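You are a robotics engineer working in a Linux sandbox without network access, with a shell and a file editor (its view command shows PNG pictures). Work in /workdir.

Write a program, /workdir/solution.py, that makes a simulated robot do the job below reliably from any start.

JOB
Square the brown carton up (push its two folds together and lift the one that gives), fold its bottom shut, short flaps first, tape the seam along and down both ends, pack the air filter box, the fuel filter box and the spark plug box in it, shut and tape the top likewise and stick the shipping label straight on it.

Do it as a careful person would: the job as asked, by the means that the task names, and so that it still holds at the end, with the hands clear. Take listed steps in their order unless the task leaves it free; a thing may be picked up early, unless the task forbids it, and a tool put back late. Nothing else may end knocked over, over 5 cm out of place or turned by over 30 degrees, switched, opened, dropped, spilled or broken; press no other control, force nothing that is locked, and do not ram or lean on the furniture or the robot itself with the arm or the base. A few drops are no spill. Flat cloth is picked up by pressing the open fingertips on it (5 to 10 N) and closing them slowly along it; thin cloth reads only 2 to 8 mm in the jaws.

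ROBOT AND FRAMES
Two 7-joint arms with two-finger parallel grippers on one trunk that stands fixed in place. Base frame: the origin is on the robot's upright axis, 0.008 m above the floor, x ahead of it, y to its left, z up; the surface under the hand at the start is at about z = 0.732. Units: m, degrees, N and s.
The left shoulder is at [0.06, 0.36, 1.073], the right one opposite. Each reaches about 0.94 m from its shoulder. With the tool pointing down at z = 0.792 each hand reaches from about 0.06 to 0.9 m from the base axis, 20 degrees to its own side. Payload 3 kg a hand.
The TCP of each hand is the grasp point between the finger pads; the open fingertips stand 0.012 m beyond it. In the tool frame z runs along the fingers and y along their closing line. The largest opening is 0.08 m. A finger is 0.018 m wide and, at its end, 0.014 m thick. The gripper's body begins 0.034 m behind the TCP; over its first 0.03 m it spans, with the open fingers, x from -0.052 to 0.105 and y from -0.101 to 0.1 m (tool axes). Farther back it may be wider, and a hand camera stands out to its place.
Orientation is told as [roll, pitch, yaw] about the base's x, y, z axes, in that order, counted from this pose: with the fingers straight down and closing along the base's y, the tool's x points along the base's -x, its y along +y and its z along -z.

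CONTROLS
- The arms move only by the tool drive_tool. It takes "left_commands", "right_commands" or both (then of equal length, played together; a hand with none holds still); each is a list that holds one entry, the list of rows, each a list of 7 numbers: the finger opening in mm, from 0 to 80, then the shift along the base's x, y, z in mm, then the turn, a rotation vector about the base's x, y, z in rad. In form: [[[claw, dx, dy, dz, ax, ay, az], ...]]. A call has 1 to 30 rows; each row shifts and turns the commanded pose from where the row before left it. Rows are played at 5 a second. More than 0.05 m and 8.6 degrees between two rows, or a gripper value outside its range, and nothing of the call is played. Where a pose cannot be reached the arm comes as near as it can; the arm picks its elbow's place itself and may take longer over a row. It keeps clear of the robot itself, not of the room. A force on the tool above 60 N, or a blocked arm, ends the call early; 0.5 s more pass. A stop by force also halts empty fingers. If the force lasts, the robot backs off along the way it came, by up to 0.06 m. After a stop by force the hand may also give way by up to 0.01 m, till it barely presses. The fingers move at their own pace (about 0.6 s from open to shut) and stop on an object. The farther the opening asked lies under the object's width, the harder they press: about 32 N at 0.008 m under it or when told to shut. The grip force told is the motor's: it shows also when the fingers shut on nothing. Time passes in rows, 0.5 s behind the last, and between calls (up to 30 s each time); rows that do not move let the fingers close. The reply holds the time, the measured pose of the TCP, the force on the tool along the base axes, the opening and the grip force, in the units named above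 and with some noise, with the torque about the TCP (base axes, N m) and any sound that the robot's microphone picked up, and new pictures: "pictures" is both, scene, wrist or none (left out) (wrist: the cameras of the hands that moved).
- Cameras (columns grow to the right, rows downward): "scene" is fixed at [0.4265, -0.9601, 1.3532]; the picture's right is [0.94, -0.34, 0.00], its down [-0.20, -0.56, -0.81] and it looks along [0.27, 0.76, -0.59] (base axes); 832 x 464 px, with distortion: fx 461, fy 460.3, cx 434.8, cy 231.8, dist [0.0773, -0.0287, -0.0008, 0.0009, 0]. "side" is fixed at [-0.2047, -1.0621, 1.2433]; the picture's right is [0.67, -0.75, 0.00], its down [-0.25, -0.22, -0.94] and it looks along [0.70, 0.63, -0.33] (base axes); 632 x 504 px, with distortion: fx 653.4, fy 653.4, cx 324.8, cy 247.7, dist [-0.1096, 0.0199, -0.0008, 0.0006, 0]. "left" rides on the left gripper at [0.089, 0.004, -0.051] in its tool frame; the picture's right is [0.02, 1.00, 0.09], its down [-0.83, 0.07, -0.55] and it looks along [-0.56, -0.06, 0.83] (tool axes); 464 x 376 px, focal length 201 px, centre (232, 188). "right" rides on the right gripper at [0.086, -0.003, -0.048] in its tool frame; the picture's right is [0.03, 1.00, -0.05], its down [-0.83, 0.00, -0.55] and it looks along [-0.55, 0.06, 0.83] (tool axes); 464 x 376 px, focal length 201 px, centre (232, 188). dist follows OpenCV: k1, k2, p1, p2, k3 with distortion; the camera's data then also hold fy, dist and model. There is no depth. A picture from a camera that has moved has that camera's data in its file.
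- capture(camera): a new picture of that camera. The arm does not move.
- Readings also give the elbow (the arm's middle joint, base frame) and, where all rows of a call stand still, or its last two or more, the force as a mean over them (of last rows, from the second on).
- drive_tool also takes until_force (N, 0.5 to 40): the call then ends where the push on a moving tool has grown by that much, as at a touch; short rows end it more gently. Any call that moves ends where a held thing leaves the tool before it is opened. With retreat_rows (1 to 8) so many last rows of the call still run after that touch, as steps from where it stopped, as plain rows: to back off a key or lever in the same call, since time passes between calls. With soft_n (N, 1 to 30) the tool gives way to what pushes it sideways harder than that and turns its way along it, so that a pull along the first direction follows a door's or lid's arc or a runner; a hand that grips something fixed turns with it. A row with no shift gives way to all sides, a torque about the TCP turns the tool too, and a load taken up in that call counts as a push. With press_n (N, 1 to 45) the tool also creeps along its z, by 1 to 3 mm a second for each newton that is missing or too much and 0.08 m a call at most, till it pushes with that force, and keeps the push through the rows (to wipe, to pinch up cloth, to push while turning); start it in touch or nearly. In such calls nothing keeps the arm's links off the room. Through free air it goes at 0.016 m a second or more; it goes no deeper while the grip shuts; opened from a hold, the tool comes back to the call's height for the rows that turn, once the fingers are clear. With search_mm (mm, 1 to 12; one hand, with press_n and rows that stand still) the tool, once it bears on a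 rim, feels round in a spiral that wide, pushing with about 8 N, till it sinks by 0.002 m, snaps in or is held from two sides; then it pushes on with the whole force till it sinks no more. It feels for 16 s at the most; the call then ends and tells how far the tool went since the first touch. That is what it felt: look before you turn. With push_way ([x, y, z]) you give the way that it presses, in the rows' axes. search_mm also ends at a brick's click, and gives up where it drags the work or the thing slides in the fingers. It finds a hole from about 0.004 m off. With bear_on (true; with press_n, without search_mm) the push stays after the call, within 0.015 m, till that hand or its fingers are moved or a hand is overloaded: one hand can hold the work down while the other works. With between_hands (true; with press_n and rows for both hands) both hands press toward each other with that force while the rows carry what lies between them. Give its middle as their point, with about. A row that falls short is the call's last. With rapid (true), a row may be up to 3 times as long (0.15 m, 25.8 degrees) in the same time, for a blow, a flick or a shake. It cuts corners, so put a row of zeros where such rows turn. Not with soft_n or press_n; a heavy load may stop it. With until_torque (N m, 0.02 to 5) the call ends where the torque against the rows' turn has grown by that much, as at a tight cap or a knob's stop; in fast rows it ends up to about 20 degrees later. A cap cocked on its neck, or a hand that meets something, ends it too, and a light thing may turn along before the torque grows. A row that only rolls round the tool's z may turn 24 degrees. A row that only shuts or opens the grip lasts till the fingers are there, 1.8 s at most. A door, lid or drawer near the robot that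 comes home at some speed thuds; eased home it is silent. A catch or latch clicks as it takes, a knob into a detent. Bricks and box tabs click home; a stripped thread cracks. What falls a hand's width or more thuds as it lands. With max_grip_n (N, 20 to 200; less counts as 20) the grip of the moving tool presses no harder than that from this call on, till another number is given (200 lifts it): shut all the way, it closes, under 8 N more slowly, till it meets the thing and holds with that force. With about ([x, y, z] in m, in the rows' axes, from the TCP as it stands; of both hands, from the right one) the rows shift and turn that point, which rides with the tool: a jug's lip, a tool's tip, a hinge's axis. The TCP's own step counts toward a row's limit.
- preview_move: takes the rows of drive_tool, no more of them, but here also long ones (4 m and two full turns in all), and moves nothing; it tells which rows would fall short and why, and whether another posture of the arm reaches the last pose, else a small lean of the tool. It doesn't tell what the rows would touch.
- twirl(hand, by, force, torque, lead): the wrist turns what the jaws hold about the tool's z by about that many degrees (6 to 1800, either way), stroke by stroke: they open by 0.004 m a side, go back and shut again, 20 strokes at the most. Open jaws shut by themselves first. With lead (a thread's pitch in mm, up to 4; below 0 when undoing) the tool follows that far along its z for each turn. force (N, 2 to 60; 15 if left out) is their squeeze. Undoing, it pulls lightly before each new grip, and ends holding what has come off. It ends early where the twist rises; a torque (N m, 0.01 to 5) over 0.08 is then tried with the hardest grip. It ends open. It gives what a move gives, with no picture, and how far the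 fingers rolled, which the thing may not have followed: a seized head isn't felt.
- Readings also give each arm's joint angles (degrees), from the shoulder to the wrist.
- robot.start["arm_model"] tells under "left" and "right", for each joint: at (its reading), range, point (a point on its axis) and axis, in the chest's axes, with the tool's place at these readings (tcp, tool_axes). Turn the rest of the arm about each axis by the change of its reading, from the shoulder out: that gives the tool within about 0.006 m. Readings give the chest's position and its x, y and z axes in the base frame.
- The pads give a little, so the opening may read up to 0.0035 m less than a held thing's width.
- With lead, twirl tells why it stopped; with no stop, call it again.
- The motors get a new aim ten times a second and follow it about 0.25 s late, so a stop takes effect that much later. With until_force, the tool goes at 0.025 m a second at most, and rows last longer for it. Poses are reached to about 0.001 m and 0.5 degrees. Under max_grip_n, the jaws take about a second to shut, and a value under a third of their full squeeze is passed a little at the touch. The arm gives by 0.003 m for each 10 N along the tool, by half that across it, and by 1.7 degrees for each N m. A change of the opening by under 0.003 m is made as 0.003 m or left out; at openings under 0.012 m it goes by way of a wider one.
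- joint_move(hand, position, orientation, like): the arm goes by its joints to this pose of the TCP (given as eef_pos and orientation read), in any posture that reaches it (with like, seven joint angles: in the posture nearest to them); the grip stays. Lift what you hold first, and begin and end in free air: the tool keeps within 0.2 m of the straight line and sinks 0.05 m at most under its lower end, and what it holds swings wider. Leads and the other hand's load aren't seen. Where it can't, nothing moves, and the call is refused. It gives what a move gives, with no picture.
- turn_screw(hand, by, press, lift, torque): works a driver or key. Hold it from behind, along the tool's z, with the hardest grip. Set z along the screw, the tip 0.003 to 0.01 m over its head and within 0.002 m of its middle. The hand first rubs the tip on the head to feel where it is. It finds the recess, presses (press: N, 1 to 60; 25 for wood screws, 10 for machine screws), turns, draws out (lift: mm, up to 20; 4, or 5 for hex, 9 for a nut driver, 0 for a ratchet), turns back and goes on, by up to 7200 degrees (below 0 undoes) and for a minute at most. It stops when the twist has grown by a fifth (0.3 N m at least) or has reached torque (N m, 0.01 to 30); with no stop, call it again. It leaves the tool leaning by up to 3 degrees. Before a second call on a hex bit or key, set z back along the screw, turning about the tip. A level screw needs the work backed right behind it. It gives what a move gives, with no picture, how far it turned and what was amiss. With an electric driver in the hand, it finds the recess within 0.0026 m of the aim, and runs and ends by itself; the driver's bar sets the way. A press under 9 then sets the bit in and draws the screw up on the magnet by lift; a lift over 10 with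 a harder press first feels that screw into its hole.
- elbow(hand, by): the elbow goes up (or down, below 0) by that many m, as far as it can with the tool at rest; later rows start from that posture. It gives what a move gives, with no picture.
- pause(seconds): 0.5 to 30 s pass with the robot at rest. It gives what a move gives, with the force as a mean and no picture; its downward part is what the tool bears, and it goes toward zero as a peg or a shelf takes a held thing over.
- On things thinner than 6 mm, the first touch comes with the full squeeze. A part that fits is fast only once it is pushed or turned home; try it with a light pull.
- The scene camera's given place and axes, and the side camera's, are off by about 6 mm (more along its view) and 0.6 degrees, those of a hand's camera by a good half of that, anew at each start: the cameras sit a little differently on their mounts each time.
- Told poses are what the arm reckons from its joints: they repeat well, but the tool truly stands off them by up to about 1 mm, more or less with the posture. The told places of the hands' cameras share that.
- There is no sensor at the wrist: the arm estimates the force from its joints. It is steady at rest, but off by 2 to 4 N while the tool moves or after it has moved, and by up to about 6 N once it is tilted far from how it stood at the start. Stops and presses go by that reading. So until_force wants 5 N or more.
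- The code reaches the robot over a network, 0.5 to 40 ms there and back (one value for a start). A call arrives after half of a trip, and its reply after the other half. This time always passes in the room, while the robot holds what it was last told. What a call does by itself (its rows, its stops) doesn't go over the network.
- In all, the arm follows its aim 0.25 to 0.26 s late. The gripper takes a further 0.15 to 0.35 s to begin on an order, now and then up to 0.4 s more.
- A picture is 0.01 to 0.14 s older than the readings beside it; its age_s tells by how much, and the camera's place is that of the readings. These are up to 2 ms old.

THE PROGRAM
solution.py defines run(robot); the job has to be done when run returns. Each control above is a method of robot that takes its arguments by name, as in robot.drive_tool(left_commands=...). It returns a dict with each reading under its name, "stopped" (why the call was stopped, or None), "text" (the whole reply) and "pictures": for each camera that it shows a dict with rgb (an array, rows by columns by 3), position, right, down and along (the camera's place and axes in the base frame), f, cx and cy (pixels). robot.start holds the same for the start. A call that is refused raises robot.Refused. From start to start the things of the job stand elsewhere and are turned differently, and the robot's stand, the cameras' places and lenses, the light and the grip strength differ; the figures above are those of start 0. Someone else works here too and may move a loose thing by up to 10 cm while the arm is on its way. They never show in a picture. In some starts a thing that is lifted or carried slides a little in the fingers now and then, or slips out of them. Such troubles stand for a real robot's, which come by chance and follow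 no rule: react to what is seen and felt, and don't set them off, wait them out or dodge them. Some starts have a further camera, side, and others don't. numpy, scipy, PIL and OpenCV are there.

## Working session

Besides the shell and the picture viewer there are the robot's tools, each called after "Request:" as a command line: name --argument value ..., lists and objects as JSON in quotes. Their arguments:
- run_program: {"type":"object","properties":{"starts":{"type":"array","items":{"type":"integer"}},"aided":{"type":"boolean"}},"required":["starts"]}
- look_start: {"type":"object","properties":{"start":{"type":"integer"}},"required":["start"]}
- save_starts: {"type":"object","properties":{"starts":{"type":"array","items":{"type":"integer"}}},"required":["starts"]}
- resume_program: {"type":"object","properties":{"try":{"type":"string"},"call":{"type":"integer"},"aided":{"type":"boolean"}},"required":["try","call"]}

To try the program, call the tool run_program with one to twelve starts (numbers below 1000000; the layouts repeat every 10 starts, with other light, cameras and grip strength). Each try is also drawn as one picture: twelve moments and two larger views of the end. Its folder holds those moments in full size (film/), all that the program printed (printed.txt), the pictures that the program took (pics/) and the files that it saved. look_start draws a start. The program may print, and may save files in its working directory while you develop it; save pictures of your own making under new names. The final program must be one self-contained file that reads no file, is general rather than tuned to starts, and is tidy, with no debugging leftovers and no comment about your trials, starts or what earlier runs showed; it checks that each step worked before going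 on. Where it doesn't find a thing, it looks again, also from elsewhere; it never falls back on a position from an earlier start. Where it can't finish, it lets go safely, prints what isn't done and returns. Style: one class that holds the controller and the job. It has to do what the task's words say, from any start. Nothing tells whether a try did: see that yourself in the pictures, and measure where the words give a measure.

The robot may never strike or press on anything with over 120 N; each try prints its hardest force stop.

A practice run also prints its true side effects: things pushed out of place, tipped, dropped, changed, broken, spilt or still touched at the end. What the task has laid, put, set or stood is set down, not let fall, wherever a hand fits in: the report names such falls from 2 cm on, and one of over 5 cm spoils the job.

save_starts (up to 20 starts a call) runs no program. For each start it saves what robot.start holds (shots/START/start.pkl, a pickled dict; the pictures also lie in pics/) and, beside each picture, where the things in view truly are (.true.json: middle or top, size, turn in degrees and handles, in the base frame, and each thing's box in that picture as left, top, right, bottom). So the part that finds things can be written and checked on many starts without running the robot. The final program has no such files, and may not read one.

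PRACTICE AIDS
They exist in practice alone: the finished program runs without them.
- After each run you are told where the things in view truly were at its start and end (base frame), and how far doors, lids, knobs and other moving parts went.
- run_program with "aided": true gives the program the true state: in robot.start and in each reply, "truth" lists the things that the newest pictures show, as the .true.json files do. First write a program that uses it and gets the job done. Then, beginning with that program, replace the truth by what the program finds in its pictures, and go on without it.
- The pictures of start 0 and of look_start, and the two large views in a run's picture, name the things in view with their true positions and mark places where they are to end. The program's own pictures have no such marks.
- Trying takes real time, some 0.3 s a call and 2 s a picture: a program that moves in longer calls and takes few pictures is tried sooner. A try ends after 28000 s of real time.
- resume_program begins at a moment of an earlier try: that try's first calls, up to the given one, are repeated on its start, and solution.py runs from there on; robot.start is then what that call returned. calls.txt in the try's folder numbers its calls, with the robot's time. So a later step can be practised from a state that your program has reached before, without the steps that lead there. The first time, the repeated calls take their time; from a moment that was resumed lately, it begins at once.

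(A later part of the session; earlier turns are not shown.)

```bash
cd /workdir && cat src/f_planning.py src/g_handling.py
```

```text
    # ------------------------------------------------------------ planning

    def burden(self, frame, paths, room, footing):
        """How hard some work is at a place, and the spheres that it sweeps there."""
        swept, strain = [placed_spheres(frame, room)], 0
        for hand, path in placed(frame, paths).items():
            joints, strains = easiest(hand, path, 40)
            strain = max(strain, min(strains.max(), 10 + np.isinf(strains).sum()))
            swept.append(arm_spheres(hand, joints[np.isfinite(strains)]).reshape(-1, 4))
        swept = np.vstack(swept)
        tight = max(0.03 - clearance(swept, self.obstacles('carton', *GOODS)), 0)
        overhang = max(0.005 - self.inset(corners(within(frame, footing))).min(), 0)
        return strain + (tight / 0.02) ** 2 + (overhang / 0.025) ** 2, swept

    def best_place_for(self, work, places, reluctance):
        """The place that suits some work best: the best of the given ones, and then of those next to it."""
        def cost(place):
            return self.burden(level_frame(*place, self.table), *work)[0] + reluctance(place)

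        best = min(places, key=cost)
        for steps in ((0.015, 0.025, 5), (0.007, 0.012, 2.5)):
            best = min((np.add(best, np.multiply(steps, way)) for way in itertools.product((0, -1, 1), repeat=3)), key=cost)
        return level_frame(*best, self.table)

    def choose_places(self):
        """Where the carton is squared up and where it is closed: within reach of both arms and clear of all that stays."""
        squaring, closing = squaring_work(), closing_work()
        now, flat = self.frames['carton'], filled(FLAT_CARTON, 0.006)
        fixed = self.obstacles('carton', *GOODS)
        room = min(clearance(placed_spheres(now, flat), fixed), 0.015)

        def slide(place):
            return np.vstack([placed_spheres(blend(now, level_frame(*place, self.table), share), flat) for share in (0.2, 0.5, 1)])

        def sliding(place):
            far = np.linalg.norm((np.array(place) - place_of(now)) / (0.5, 0.5, 60))
            return far + 0.3 * (far > 0.001) + (max(room - clearance(slide(place), fixed), 0) / 0.006) ** 2

        self.work_place = self.best_place_for(closing, itertools.product((0.62, 0.65, 0.68), np.arange(-0.25, 0.16, 0.05), (-20, -10)),
                                              lambda place: (place[1] + 0.08) ** 2 * 8 + ((place[2] + 14) / 25) ** 2)
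        places = itertools.product((0.64, 0.68, 0.72), np.arange(-0.2, 0.21, 0.05), (-105, -93, -81, -69))
        self.squaring_place = self.best_place_for(squaring, [place_of(now), *places], sliding)
        self.swept = np.vstack([self.burden(self.work_place, *closing)[1], self.burden(self.squaring_place, *squaring)[1],
                                slide(place_of(self.squaring_place))])
        self.swept = self.swept[self.swept[:, 2] - self.swept[:, 3] < self.table + 0.09]

    def grips(self, name):
        """The ways to take a thing, as (hand, waypoint in its frame, reluctance); those without reluctance suit its use."""
        middle, _, half = self.model(name, self.forms[name])[1][0]
        if name == 'gun':
            return [('right', shifted(gun_grip(lean, tilt), (middle[2] - GUN_HEIGHT) * Z), abs(lean - 8) / 100 + abs(tilt) / 40)
                    for lean in (8, -15, 30) for tilt in (0, -15, 15, -24, 24, -32, 32)]
        return [(hand, box_grip(2 * half, way, lean), abs(lean - 27) / 200) for hand in HANDS for way in (1, -1) for lean in (27, 0, 45)]

    def handiness(self, name, frame):
        """The cost of the easiest grip on a thing that lies at a place."""
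        return self.grip_costs(self.grips(name), frame, self.obstacles(name)).min()

    def grip_costs(self, grips, frame, obstacles):
        """How hard each grip is for a thing that lies at a place."""
        costs = []
        for hand, grip, reluctance in grips:
            point = within(frame, grip)
            joints, strain = easiest(hand, [point, shifted(point, 0.05 * Z)], 60)
            spheres = arm_spheres(hand, joints, grip[2])
            room = min(clearance(spheres, obstacles), (spheres[:, :-4, 2] - spheres[:, :-4, 3]).min() - self.table)
            costs.append(strain.max() + reluctance + (max(0.01 - room, 0) / 0.01) ** 2)
        return np.array(costs)

    def release(self, name, hand, grip, frame):
        """How hard it is to set a thing down at a place, and the tool's pose there. What doesn't lie flat is tipped over."""
        body = np.vstack([corners(box) for box in self.model(name, self.forms[name])[2]]) - grip[0]
        tilts = (0, -15, 15, -24, 24) if not self.stances[name] else (-38,) if name == 'gun' else (-44, 44)
        grips = [(hand, shifted(settled(grip, tilt), -(grip[0][2] + (body @ turn(X, tilt)[2]).min()) * Z), abs(tilt) / 20) for tilt in tilts]
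        costs = self.grip_costs(grips, frame, self.obstacles(name))
        return costs.min(), grips[costs.argmin()][1]

    def free_places(self, near, radius):
        """Places on the table that are free so far around, the nearest first."""
        places = GRID[::6, ::6].reshape(-1, 3) + self.table * Z
        places = places[(self.inset(places) > radius) & (places[:, 0] < 0.9)]
        return (place for place in places[np.argsort(np.linalg.norm(places - near, axis=1))]
                if clearance(np.r_[place, radius], self.obstacles()) > 0)

    def awkwardness(self, name, frame):
        """How badly a place suits a thing that has to stay out of the way and be taken later."""
        boxes = [within(frame, box) for box in self.model(name, self.forms[name])[2]]
        inside = self.inset(np.vstack([corners(box) for box in boxes])).min()
        cost = (max(0.02 - min(clearance(self.swept, boxes), inside + 0.01), 0) / 0.012) ** 2
        if cost > 4:
            return cost
        later = [within(self.work_place, box) for box in standing_carton(LID, 90, (-55, 0, -55, 0))]
        proper = [grip for grip in self.grips(name) if not grip[2]]
        return cost + min(self.grip_costs(proper, frame, self.obstacles(name, 'carton') + later).min(), 4)

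    def handy_place(self, name):
        """A place near by where a box can be gripped, and that it can slide to."""
        now, own = self.frames[name], filled(self.model(name, self.forms[name])[2][0])

        def cost(shift):
            way = np.vstack([placed_spheres(shifted(now, share * shift), own) for share in (0.4, 0.7, 1)])
            room = min(clearance(way, self.obstacles(name)), self.inset(way[:, :3]).min())
            return (max(self.handiness(name, shifted(now, share * shift)) for share in (0.8, 1))
                    + (max(0.02 - room, 0) / 0.012) ** 2 + 3 * np.linalg.norm(shift))

        return shifted(now, min((far * turn(Z, yaw) @ X for far in (0.04, 0.07, 0.1, 0.14) for yaw in range(0, 360, 15)), key=cost))

    def parking_place(self, name):
        """A good place for a thing that it can be carried to from where it lies."""
        grips, others, now = self.grips(name), self.obstacles(name), self.frames[name]
        here = self.grip_costs(grips, now, others)
        usable = np.argsort(here)[:8]
        own = np.vstack([filled(box) for box in self.model(name, self.forms[name])[2]])
        best = np.inf, now
        for place in self.free_places(now[0], 0.0 if name == 'gun' else 0.04):
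            far = 2 * np.linalg.norm(place - now[0])
            if far + here.min() > best[0]:
                break
            for yaw in np.arange(-90, 91, 30):
                frame = place, turn(Z, yaw) @ now[1]
                cost = far + abs(yaw) / 600 + (max(0.03 - clearance(placed_spheres(frame, own), others), 0) / 0.012) ** 2
                cost += self.awkwardness(name, frame) if cost < min(best[0], 4) else np.inf
                if cost + here.min() < min(best[0], 6):
                    there = self.grip_costs([(grips[i][0], settled(grips[i][1]), 0) for i in usable], frame, others)
                    best = min(best, (cost + np.maximum(here[usable], there).min(), frame), key=lambda choice: choice[0])
        return best[1]

    # ------------------------------------------------------------ handling

    def touch(self, hand, way, force=6):
        """Moves on till the tool meets something, and returns where it stands then."""
        if not self.nudge(hand, way, step=0.003, until_force=force):
            raise RuntimeError(f'the {hand} hand felt nothing')
        self.nudge(hand, 0.001 * unit(way), hold=1)
        return self.pose(hand)[0]

    def take(self, name, bias):
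        """Grips a thing and lifts it; a bias adds to the cost of each way to take it. Returns the hand.

        The jaws shut to about 4 mm under a box's width, which holds it without crushing it.
        """
        width = 2000 * self.model(name, self.forms[name])[1][0][2][1]
        self.squeezes.setdefault(name, 0.974 * width - 2.3)
        for _ in range(5):
            grips = self.grips(name)
            costs = self.grip_costs(grips, self.frames[name], self.obstacles(name)) + [bias(*grip) for grip in grips]
            if costs.min() > 6:
                raise RuntimeError(f'the {name} cannot be got at')
            hand, grip, _ = grips[costs.argmin()]
            planned = within(self.frames[name], grip)
            self.travel(hand, [opened(self.raised(hand, planned, planned[0][2] + 0.09), 80), planned])
            self.find(name, [self.picture(hand)])
            grip = self.grips(name)[costs.argmin()][1]
            goal = within(self.frames[name], grip)
            if apart(goal, planned) < 0.025 and apart(goal, self.aimed[hand]) < 0.16:
                break
        self.move({hand: [shifted(goal, 0.03 * Z)]})
        if self.move({hand: [goal]}, until_force=10):
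            raise RuntimeError(f'the fingers met something over the {name}')
        self.grip(hand, self.squeezes[name], 200 if name == 'gun' else 20)
        if self.reading[hand + '_grasp_force'] < 1 or not 0.6 * width < 1000 * self.gap(hand) < width + 22:
            raise RuntimeError(f'the fingers missed the {name}')
        self.held[hand] = name, settled(grip)
        self.homes.setdefault(name, self.frames[name])
        self.nudge(hand, 0.025 * Z, step=0.01)
        return hand

    def put(self, hand, frame):
        """Sets what a hand holds down on the table, and looks where it has come to lie."""
        name, grip = self.held[hand]
        goal = opened(within(frame, self.release(name, hand, grip, frame)[1]), self.aimed[hand][2])
        self.travel(hand, [shifted(goal, 0.03 * Z), goal])
        self.move({hand: [shifted(goal, -0.001 * Z)]}, step=0.004, until_force=8)
        self.let_go(hand, 80 if self.stances[name] else grip[2])
        self.note(name, frame)
        away = shifted(self.aimed[hand], 0.015 * Z - 0.025 * goal[1][:, 2])
        self.move({hand: [away, opened(self.raised(hand, away, goal[0][2] + 0.09), 80)]}, hold=1)
        self.find(name, [self.picture(hand)])

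    def let_go(self, hand, opening):
        del self.held[hand]
        self.grip(hand, opening)

    def drag(self, name, goal, presses, force):
        """Slides a thing toward a place under the fingertips of one hand, unless it has been moved meanwhile."""
        now = self.frames[name]
        hand, press, _ = presses[sum(self.grip_costs(presses, frame, self.obstacles(name)) for frame in (now, goal)).argmin()]
        self.find(name, [self.view_from(hand, within(now, press)[0] + 0.26 * Z, within(now, press)[0])])
        if apart(now, self.frames[name]) > 0.03:
            return False
        path = [within(blend(self.frames[name], goal, share), press) for share in np.linspace(0, 1, 6)]
        self.travel(hand, [shifted(path[0], 0.02 * Z)] + path)
        depth = self.touch(hand, -0.03 * Z, force)[2] - path[0][0][2] - 0.002
        self.move({hand: [shifted(point, depth * Z) for point in path]}, step=0.01, swing=2)
        self.nudge(hand, 0.04 * Z, step=0.01)
        self.note(name, goal)
        self.find(name, [self.view_from(hand, path[-1][0] + 0.26 * Z, path[-1][0])])
        return True

    def relocate(self, name, frame):
        self.put(self.take(name, lambda hand, grip, _: self.release(name, hand, grip, frame)[0]), frame)

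    def park(self, name):
        """Sees to it that a thing lies flat, out of the way and handy."""
        self.find(name)
        for _ in range(5):
            now = self.frames[name]
            if name in GOODS and self.handiness(name, now) > 0.8:
                goal = self.handy_place(name)
                self.drag(name, goal, box_presses(self.boxes[name][0][2], unit(goal[0] - now[0]) @ now[1]), 5)
                continue
            awkward = self.awkwardness(name, now)
            better = self.parking_place(name) if awkward > 0.8 else now
            if not self.stances[name] and self.awkwardness(name, better) > awkward - 0.4:
                return
            self.relocate(name, better)

    def back_off(self):
        """Draws the hands back and up. A box or the gun is put back, or else lowered till it rests on something."""
        for hand in HANDS:
            with contextlib.suppress(RuntimeError):
                if self.aimed[hand][2] in self.squeezes.values() and hand not in self.held:
                    self.grip(hand, min(1000 * self.gap(hand) + 20, 80))
                self.nudge(hand, 0.02 * Z - 0.04 * self.aimed[hand][1][:, 2], step=0.015)
        for hand in [hand for hand, (name, _) in self.held.items() if name != 'label']:
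            with contextlib.suppress(RuntimeError):
                self.put(hand, self.frames[self.held[hand][0]])
            if hand in self.held:
                with contextlib.suppress(RuntimeError):
                    self.nudge(hand, (self.table - self.aimed[hand][0][2]) * Z, until_force=7)
            if hand in self.held:
                self.let_go(hand, 70)

    def attempt(self, step, *arguments, tries=4):
        """Each step begins by looking, so one that fails is begun again."""
        for left in reversed(range(tries)):
            try:
                return step(*arguments)
            except RuntimeError as trouble:
                print(f'{step.__name__}: {trouble}')
                self.back_off()
                if not left:
                    raise RuntimeError(trouble) from None
```

```bash
cd /workdir && cat src/h_job.py
```

```text
    # ------------------------------------------------------------ the job

    def survey(self):
        views = self.balance_colours(self.overview())
        self.find_all(views)
        spot = next(self.free_places(np.array([0.6, -0.1, self.table]), 0.045))
        hand = 'left' if spot[1] > 0 else 'right'
        probes = [(hand, (TIP * Z, turn(Z, yaw) @ TOOL_DOWN, 15), 0) for yaw in range(-90, 90, 30)]
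        probe = probes[self.grip_costs(probes, (spot, np.eye(3)), self.obstacles()).argmin()][1]
        self.travel(hand, [shifted(probe, spot + 0.03 * Z)])
        self.table = self.touch(hand, -0.06 * Z)[2] - TIP
        self.nudge(hand, 0.06 * Z)
        self.find('carton', views)
        self.calibrate_cameras()
        self.find_all(self.overview())

    def make_room(self):
        self.choose_places()
        for name in sorted(('gun', *GOODS), key=lambda name: self.handiness(name, self.frames[name])):
            if self.awkwardness(name, self.frames[name]) > 0.8:
                self.attempt(self.park, name)

    def slide_carton(self):
        """Draws the flat carton to where both arms reach its folds."""
        work = squaring_work()
        presses = [(hand, pressing(x * X + 3 * CARD * Z, 90, lean, 80), abs(x - WIDTH / 2) * 5 + lean / 100)
                   for hand in HANDS for x in (0.035, WIDTH / 2, 0.115) for lean in (0, 20)]
        for _ in range(5):
            now, goal = self.frames['carton'], self.squaring_place
            if apart(now, goal) < 0.03 and self.burden(now, *work)[0] < self.burden(goal, *work)[0] + 0.4:
                return
            if not self.drag('carton', goal, presses, 8):
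                self.make_room()

    def square_up(self):
        self.find('carton')
        angle = self.forms['carton'][0]
        paths = placed(self.frames['carton'], raising_paths(min(angle, 89)))
        outward = {hand: -SIDE[hand] * self.frames['carton'][1] @ X for hand in HANDS}
        self.travel_both({hand: [shifted(path[0], 0.008 * outward[hand] + 0.06 * Z)] + path for hand, path in paths.items()})
        self.move({hand: [shifted(path[0], 0.008 * outward[hand] + 0.008 * Z)] for hand, path in paths.items()})
        for hand in HANDS if angle < 6 else ['left']:
            lowest = min((self.aimed[hand][1] @ [x, 0, TIP])[2] for x in (-TIP_HALF, TIP_HALF))
            error = self.touch(hand, -0.025 * Z)[2] + lowest - self.table
            paths[hand] = [shifted(point, error * Z) for point in paths[hand]]
            self.nudge(hand, 0.005 * Z)
        self.move({hand: path[:3] for hand, path in paths.items()}, step=0.003, hold=1)
        self.move({hand: path[2:] for hand, path in paths.items()}, step=0.014, hold=1)
        self.move({'left': [shifted(paths['left'][-1], out * outward['left'] + up * Z) for out, up in ((0.015, 0.015), (0.06, 0.16), (0.2, 0.24))]})
        beyond = [at_lifted_fold(a, 0, 0.006 * sin(a)) for a in (*range(95, 131, 5), 133)]
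        self.move(placed(self.frames['carton'], {'right': beyond}), step=0.02)
        self.call('pause', seconds=30)
        self.move(placed(self.frames['carton'], {'right': [at_lifted_fold(a, 0, 0.004) for a in (*range(130, 94, -5), 92)]}), step=0.02, hold=1)
        self.nudge('right', 0.06 * Z, step=0.01)
        self.note('carton', self.frames['carton'], [88])
        self.find('carton')
        if abs(self.forms['carton'][0] - 90) > 7:
            raise RuntimeError('the carton has not stayed square')

    def tip_over(self, axis, half, begin, first_roll, height, goal, end):
        """Clamps the carton between the hands at a point, gives it a quarter turn, and sets that point down in a goal frame."""
        frame = self.frames['carton']
        start = placed(frame, clamping_paths(axis, half, [(begin, first_roll, gap) for gap in (0.03, 0.012, -0.008)]))
        turning = joined(*[placed(blend(frame, goal, share), clamping_paths(axis, half, [
            ((begin + (end - begin) * share) * LEVEL + height * Z, first_roll - 90 * share, -0.008)])) for share in np.linspace(0, 1, 21)])
        finish = placed(goal, clamping_paths(axis, half, [(end + 0.0005 * Z, first_roll - 90, gap) for gap in (-0.008, 0.012, 0.03)]))
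        self.travel_both(joined(start, turning, finish))
        free = {hand: self.force(hand) for hand in HANDS}
        self.move(start, step=0.006, hold=2)
        if sum((free[hand] - self.force(hand)) @ frame[1] @ axis * SIDE[hand] for hand in HANDS) < 10:
            raise RuntimeError('the hands do not feel the carton between them')
        self.move(turning, step=0.014)
        self.move(finish, step=0.007)

    def stand_on_flaps(self):
        """Stands the tube up with its bottom flaps on top."""
        if not self.middle:
            angle = self.forms['carton'][0]
            goal = within(self.work_place, (0 * X, turn(Z, -QUARTER_TURN)))
            self.tip_over(X, ON_END, WIDTH / 2 * cos(angle) * X + ON_SIDE * Z, 20, 0.17, goal, ON_FLAPS * Z)
            self.middle = ON_FLAPS
            self.note('carton', goal, [angle, 0, 0, 0, 0])
        self.find('carton')

    def turn_lengthwise(self):
        """Takes the tube by its long flaps, turns it to its place and trues its corners."""
        for _ in range(4):
            frame, skew = self.frames['carton'], WIDTH / 2 * cos(self.forms['carton'][0])
            if apart(frame, self.work_place) < 0.012 and abs(skew) < 0.0016:
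                return
            turning = joined(*[placed(blend(frame, self.work_place, share), {
                hand: [shifted(path[0], -SIDE[hand] * skew * share * X)] for hand, path in pinching_paths(0.003, 0).items()})
                for share in np.linspace(0, 1, 20)])
            self.travel_both(joined(placed(frame, pinching_paths(0.04, 40)), turning))
            if self.move(placed(frame, pinching_paths(0, 40)), until_force=8):
                raise RuntimeError('a finger came down on a flap')
            self.move(placed(frame, pinching_paths(0, 0)), hold=2, max_grip_n=20)
            if min(map(self.gap, HANDS)) < 0.001:
                raise RuntimeError('the fingers missed a flap')
            self.move(turning, hold=2)
            for rise, opening in ((-0.003, 0), (-0.003, 40), (0.04, 40)):
                self.move({hand: [opened(shifted(path[-1], rise * Z), opening)] for hand, path in turning.items()}, hold=1)
            self.note('carton', self.work_place, [90, *self.forms['carton'][1:]])
            self.find('carton')

    def work_flaps(self, make_paths, *legs, dwell=0):
        """Takes both hands to the first stage of some work on two flaps and through its legs, resting before the last."""
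        paths = [placed(self.frames['carton'], make_paths(self.middle, stages)) for stages in legs]
        self.travel_both(joined(*paths))
        for leg in paths[:-1]:
            if self.move(leg, until_force=24):
                raise RuntimeError('a flap does not give')
        self.call('pause', seconds=dwell)
        self.move(paths[-1], step=0.012, slack=0.03)

    def spread_long_flaps(self):
        """Bends the long flaps outward, so that the hands get in between them."""
        angle, *flaps = self.forms['carton']
        if max(flaps[::2]) > -35:
            inside = -0.014 - FLAP * sin(max(*flaps[::2], 0))
            self.work_flaps(long_flap_paths, [(inside, 0.095, 20), (inside, 0.05, 20)] + [pulling_out(a) for a in range(0, 91, 10)],
                            [pulling_out(a) for a in range(80, 29, -10)] + [(0.03, 0.13, 20)], dwell=20)
            self.note('carton', self.frames['carton'], [angle, -50, flaps[1], -50, flaps[3]])
            self.find('carton')
            if max(self.forms['carton'][1::2]) > -35:
                raise RuntimeError('a long flap has not stayed out')

    def fold_short_flaps(self):
        """Bends the short flaps far enough in for them to spring back to level."""
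        self.spread_long_flaps()
        angle, *flaps = self.forms['carton']
        first = min(*flaps[1::2], 60)
        fold = [(a, np.interp(a, (0, 90), (0.05, 0.03)), 0) for a in np.linspace(first, 155, 17)]
        self.work_flaps(short_flap_paths, [(first, 0.1, 0.01), (first, 0.05, 0.01)] + fold,
                        [(a, 0.03, 0) for a in range(145, 69, -10)] + [(20, 0.1, 0)], dwell=30)
        self.note('carton', self.frames['carton'], [angle, flaps[0], 90, flaps[2], 90])
        self.find('carton')
        if min(self.forms['carton'][2::2]) < 78:
            raise RuntimeError('a short flap has not stayed down')

    def fold_long_flaps(self):
        angle, *flaps = self.forms['carton']
        fold = [pushing_in(a) for a in np.linspace(min(flaps[::2]) - 12, 98, 16)]
        self.work_flaps(long_flap_paths, [(fold[0][0] + 0.03, 0.09, 45), (fold[0][0] + 0.02, *fold[0][1:])] + fold,
                        [pushing_in(a) for a in range(90, 29, -10)] + [(0.05, 0.12, 30)], dwell=25)
        self.note('carton', self.frames['carton'], [angle, 50, 90, 50, 90])
        self.find('carton')
        if min(self.forms['carton'][1::2]) < 38:
            raise RuntimeError('a long flap has not stayed in')

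    def view_carton(self, hand, eye, target, body=None):
        """A view whose places are told from the middle of the lid."""
        origin, axes = shifted(self.frames['carton'], (self.middle + LID) * Z)
        return self.view_from(hand, origin + axes @ eye, origin + axes @ target, None if body is None else axes @ body)

    def gun_path(self, *stages):
        grip = opened(self.held['right'][1], 0)
        return placed(self.frames['carton'], {'right': [within(gun_at(self.middle, *stage), grip) for stage in stages]})

    def lid_path(self, *stages):
        return placed(self.frames['carton'], {'left': [on_lid(self.middle, *stage) for stage in stages]})

    def fetch_gun(self):
        self.park('gun')
        self.gun_rest = self.frames['gun']
        self.take('gun', lambda hand, grip, reluctance: np.inf if reluctance else 0)
        self.travel('right', self.gun_path((0.15, 0.075, 96), (0.15, -0.05, 96), (-0.05, 0, 40), (-0.122, -0.045, 40))['right'])
        self.find('carton', [self.view_carton('left', eye, -0.06 * Z) for eye in ((-0.12, 0.2, 0.16), (-0.24, 0.02, 0.15))])
        self.check_grip('right', [self.view_carton('left', (-0.1, 0.01, 0.2), (0.15, 0, 0.11), Z)])
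        if apart(self.held['right'][1], gun_grip()) > 0.015:
            raise RuntimeError('the gun has slid in the fingers')

    def press_roller(self, stage, axis, give):
        """Presses the roller on, along x (axis 0) or down (1), till the arm gives and the tape is heard. Returns where it bears."""
        stage, lid = list(stage), shifted(self.frames['carton'], (self.middle + LID) * Z)
        for left in reversed(range(7)):
            stage[axis] += give
            self.move(self.gun_path(stage), step=0.004, hold=1)
            gun = within(inverse(lid), within(self.pose('right'), inverse(self.held['right'][1])))
            reached = (gun[0] + gun[1] @ GUN_ROLLER)[2 * axis]
            if (stage[axis] - reached) / give > 0.55 and ('rip' in self.heard or not left):
                return reached
            stage[axis] = reached
        raise RuntimeError('the roller has not met the carton')

    def lay_tape(self):
        """Draws tape up the far end, along the seam and down the near end, while the left hand holds the flaps down."""
        self.travel('left', self.lid_path((-0.08, 0, 0.05))['left'])
        self.move(self.lid_path((-0.08, 0, -0.0127)), step=0.008, hold=1)
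        self.move(self.gun_path((0.152, 0.04, 96), (0.147, -TAPE_END, 96)))
        self.heard = ''
        far = self.press_roller((ON_END + ROLLER_RADIUS, -TAPE_END, 96), 0, -0.009)
        self.move(self.gun_path(*[(far + x, rise, 96) for x, rise in (
            (-0.01, -TAPE_END), (-0.01, -0.003), (-0.007, 0.006), (-0.01, 0.013), (-0.019, 0.014))]), step=0.005)
        if 'rip' not in self.heard:
            raise RuntimeError('the tape has not taken hold')
        top = self.press_roller((far - 0.024, ROLLER_RADIUS, 96), 1, -0.004)
        self.move(self.gun_path((far - 0.026, top - 0.004, 96), (0.017, top - 0.004, 96)), step=0.005)
        self.move(self.lid_path((-0.08, 0, 0.04), (-0.08, 0.2, 0.05)), step=0.015)
        self.move(self.gun_path(*np.linspace((0.017, top - 0.004, 96), (-0.053, top - 0.007, 40), 25)))
        self.travel('left', self.lid_path((0.04, 0.17, 0.055, 26))['left'])
        self.move(self.lid_path((0.04, 0.05, 0.025, 26)))
        self.move(self.lid_path((0.04, 0.05, -0.011, 26)), step=0.005, hold=1)
        near = far - 2 * (ON_END + ROLLER_RADIUS)
        self.move(self.gun_path(*[(near + x, top + rise, 40) for x, rise in (
            (0.01, -0.007), (0, -0.004), (-0.009, -0.008), (-0.009, -0.018))]), step=0.004)
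        self.heard = ''
        near = self.press_roller((near, -0.011, 40), 0, 0.008)
        self.move(self.gun_path((near + 0.008, -0.012, 40), (near + 0.008, -TAPE_END, 40)), step=0.004)
        for slope in range(48, 73, 6):
            if not self.heard.endswith('snap'):
                self.move(self.gun_path((near, -TAPE_END - 0.002, slope)), swing=2, hold=2)
        self.move(self.gun_path((near - 0.038, -0.045, 60)), step=0.005)
        self.move(self.lid_path((0.04, 0.05, 0.04, 26), (0, 0.25, 0.06, 26)), step=0.02)
        self.note('carton', self.frames['carton'], [self.forms['carton'][0], 90, 90, 90, 90])

    def lay_gun_down(self, frame):
        if self.held:
            self.put('right', frame)
        else:
            self.find('gun')
        for _ in range(3):
            if self.stances['gun'] or apart(self.frames['gun'], frame) > 0.015:
                self.relocate('gun', frame)

    def tape_shows(self):
        """Whether the long flaps lie shut and a strip stands out from the card along the seam and down both ends."""
        views = [self.view_carton(hand, (-0.2 * SIDE[hand], 0, 0.11), -0.08 * SIDE[hand] * X) for hand in HANDS]
        self.find('carton', views)
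        origin, axes = shifted(self.frames['carton'], (self.middle + LID) * Z)
        for line in [np.linspace(-0.1 * X, 0.1 * X, 21)] + [np.linspace((x, 0, -0.012), (x, 0, -0.04), 8) for x in (-ON_END, ON_END)]:
            points, shows = origin + (line[:, None] + np.outer((-0.04, -0.01, 0.01, 0.04), Y)) @ axes.T, False
            for view in views if line[0, 2] == 0 else [views[int(line[0, 0] > 0)]]:
                tone = sample(view['tones'], project(view, points))
                shows |= np.linalg.norm(tone[:, [1, 2]] - tone[:, [0, 3]], axis=-1).min(1) > 0.1
            if shows.mean() < 0.7:
                return False
        return min(self.forms['carton'][1::2]) > 80

    def tape_seam(self):
        self.attempt(self.fetch_gun)
        self.lay_tape()
        self.attempt(self.lay_gun_down, self.gun_rest)
        if not self.tape_shows():
            raise RuntimeError('the tape does not lie as it should')

    def turn_over(self):
        self.find('carton')
        angle = self.forms['carton'][0]
        for stance, (begin, roll, height, end), middle, form in (
                (ON_FLAPS, (ON_FLAPS * Z, 45, 0.185, ON_END * Z), ON_END, [angle, 90, 90, 90, 90]),
                (ON_END, (ON_END * Z - 0.035 * X, 62, 0.16, (LID + 0.035) * Z), LID, [180 - angle, 0, 0, 0, 0])):
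            if self.middle == stance:
                self.tip_over(-Y, ON_SIDE, begin, roll, height, self.work_place, end)
                self.middle = middle
                self.note('carton', self.work_place, form)
                self.find('carton')

    def in_carton_frame(self, name):
        return (corners(self.boxes[name][0]) - self.frames['carton'][0]) @ self.frames['carton'][1]

    def packing_path(self, name, hand, grip):
        under = self.boxes['air filter box'][0][2][2] * 2 if name == 'fuel filter box' else 0.005
        beside = self.in_carton_frame('spark plug box')[:, 0].max() + self.boxes[name][0][2][1] + 0.003
        facing = 0 * X, turn(Z, 180 * (grip[1][0, 0] < 0))
        return [within(within(self.frames['carton'], pose), within(facing, opened(grip, self.squeezes[name])))
                for pose in packing_poses(name, hand, 2 * CARD + under, beside)]

    def stowed(self, name):
        """Whether a box lies in the carton, under its rim, clear of the short flaps' swing and of the next box's place."""
        x, _, z = self.in_carton_frame(name).T
        depth = LID + SHORT_CREASE - z
        return (self.in_carton(self.frames[name][0]) and depth.min() > 0 and np.hypot(END_WALL - np.abs(x), depth).min() > FLAP - 0.012
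                and (name != 'spark plug box' or x.max() < -0.019))

    def pack(self, name):
        def bias(hand, grip, reluctance):
            return np.inf if reluctance else easiest(hand, self.packing_path(name, hand, grip))[1].max()

        self.park(name)
        hand = self.take(name, bias)
        self.travel(hand, self.packing_path(name, hand, self.held[hand][1]))
        views = [self.picture(hand)]
        self.check_grip(hand, views)
        self.find('carton', views)
        grip = self.held[hand][1]
        path = self.packing_path(name, hand, grip)
        self.move({hand: path[:1]})
        if self.move({hand: path}, step=0.01, swing=3, until_force=9) and apart(self.aimed[hand], path[-1]) > 0.012:
            raise RuntimeError(f'the {name} met something on its way in')
        self.let_go(hand, 2000 * self.boxes[name][0][2][1] + 11)
        self.note(name, self.resting(name, place_of(within(self.aimed[hand], inverse(grip)))))
        self.move({hand: [opened(shifted(point, 0.025 * Z), self.aimed[hand][2]) for point in path[:0:-1]]}, step=0.01, swing=4)
        self.move({hand: [opened(path[0], 80)]})
        self.find(name, [self.picture(hand)])
        if not self.stowed(name):
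            raise RuntimeError(f'the {name} does not lie well in the carton')

    def label_place(self):
        return within(self.frames['carton'], LABEL_PLACE)

    def clear_feeder(self):
        """Draws the shut carton aside if it stands where a hand has to go under the label."""
        def gap(place):
            return clearance(filled(within(self.frames['feeder'], PEELING_ROOM)),
                             [within(level_frame(*place, self.table), block((LENGTH, WIDTH, 2 * LID)))])

        self.find('feeder')
        for _ in range(4):
            now = place_of(self.frames['carton'])
            if gap(now) < 0.015:
                goal = self.best_place_for(labelling_work(), [now + y * Y for y in np.arange(-0.2, 0.21, 0.04)],
                                           lambda place: np.linalg.norm((place - now) / (0.5, 0.5, 30)) + (max(0.04 - gap(place), 0) / 0.015) ** 2)
                self.drag('carton', goal, [(hand, on_lid(LID, 0, 0, 0), 0) for hand in HANDS], 10)

    def peel_label(self):
        """Takes the label off its feeder by its free end."""
        def cost(choice):
            hand, way = choice
            return max(self.grip_costs([(hand, point, 0) for point in path], frame, self.obstacles(name)).max() for name, frame, path in (
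                ('feeder', self.frames['feeder'], peeling_path(way)), ('carton', self.label_place(), laying_path(way))))

        for _ in range(4):
            hand, way = min(itertools.product(HANDS, (1, -1)), key=cost)
            top = self.frames['feeder'][0] + FEEDER[2] * Z
            self.find('feeder', [self.view_from(hand, top + 0.2 * Z - 0.08 * X, top)])
            planned = self.frames['feeder']
            self.travel(hand, [within(planned, point) for point in peeling_path(way)])
            self.find('feeder', [self.picture(hand)])
            if apart(planned, self.frames['feeder']) < 0.008:
                break
        path = [within(self.frames['feeder'], point) for point in peeling_path(way)]
        if self.move({hand: path[:3]}, until_force=10):
            raise RuntimeError('the fingers met the feeder')
        self.grip(hand, 0, 20)
        self.move({hand: path[3:]}, step=0.006)
        if self.fit('feeder', [self.picture(hand)], place_of(self.frames['feeder']))[0] > 0.7:
            raise RuntimeError('the label is still on its feeder')
        self.held[hand] = 'label', label_grip(0.01 - LABEL[0] / 2, 0, 32, 0, way)

    def stick_label(self):
        """Lays the label on the lid, where the other hand pins it while the fingers are peeled off its glue."""
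        if not self.held:
            raise RuntimeError('the label has left the fingers')
        (hand, (_, grip)), = self.held.items()
        other, laying = OTHER[hand], laying_path(np.sign(grip[1][1, 0]))
        self.travel(hand, [within(self.label_place(), point) for point in laying])
        self.find('carton', [self.view_carton(other, (0, -0.22 * SIDE[hand], 0.2), 0 * X)])
        place = self.label_place()
        pins = [within(place, pinning(other, rise)) for rise in (0.04, -0.005)]
        self.move({hand: [within(place, point) for point in laying]}, step=0.005)
        self.travel(other, [shifted(pins[0], 0.1 * SIDE[other] * Y), *pins])
        self.move({other: pins[:1]})
        self.move({other: pins[1:]}, step=0.004, hold=1)
        self.let_go(hand, 16)
        self.nudge(hand, place[1] @ [-0.06, 0, 0], step=0.003)
        self.nudge(hand, place[1] @ [-0.08, 0, 0.05], step=0.01)
        self.move({other: pins[:1]}, step=0.005)
        self.note('label', place)

    def press_label(self):
        hand = 'left' if self.frames['label'][0][1] > 0 else 'right'
        self.retire(OTHER[hand])
        presses = [within(self.frames['label'], (x * X + (TIP + rise) * Z, TOOL_DOWN, 36)) for x in (0.04, 0, -0.04) for rise in (0.04, -0.007, 0.02)]
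        self.travel(hand, presses)
        for i in range(0, len(presses), 3):
            self.move({hand: presses[i:i + 2]}, step=0.006, hold=3)
            self.move({hand: presses[i + 2:i + 3]}, step=0.006)
        views = [self.view_carton(hand, (0, 0.03 * SIDE[hand], 0.24), 0 * X)]
        self.find('carton', views)
        if not self.locate('label', views) or not self.in_carton(self.frames['label'][0]):
            raise RuntimeError('the label does not show on the lid')
        if abs(wrap(place_of(self.frames['label'])[2] - place_of(self.frames['carton'])[2])) > 8:
            self.flaws.append('sticking the label on straight')

    def tidy_up(self):
        self.lay_gun_down(self.homes['gun'])
        for hand in HANDS:
            self.retire(hand)

    def steps(self):
        return [('finding the things', self.survey),
                ('making room', self.make_room),
                ('drawing the carton near', self.slide_carton),
                ('checking the cameras', self.calibrate_cameras),
                ('squaring the carton up', self.square_up),
                ('standing it bottom up', self.stand_on_flaps),
                ('turning it lengthwise', self.turn_lengthwise),
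                ('folding the short bottom flaps', self.fold_short_flaps),
                ('folding the long bottom flaps', self.fold_long_flaps),
                ('taping the bottom', self.tape_seam),
                ('turning the carton over', self.turn_over),
                ('opening its top', self.spread_long_flaps),
                *[('packing the ' + name, self.pack, name) for name in GOODS],
                ('folding the short top flaps', self.fold_short_flaps),
                ('folding the long top flaps', self.fold_long_flaps),
                ('taping the top', self.tape_seam),
                ('making way to the label', self.clear_feeder),
                ('peeling the label off', self.peel_label),
                ('sticking it on', self.stick_label),
                ('pressing it down', self.press_label),
                ('putting the tape gun back', self.tidy_up)]

    def run(self):
        steps = self.steps()
        for i, (_, *step) in enumerate(steps):
            try:
                self.attempt(*step)
            except RuntimeError:
                self.flaws += [name for name, *_ in steps[i:]]
                break
        print('Not done: ' + ', '.join(self.flaws) if self.flaws else 'The carton is packed, taped and labelled.')


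def run(robot):
    CartonPacker(robot).run()
```

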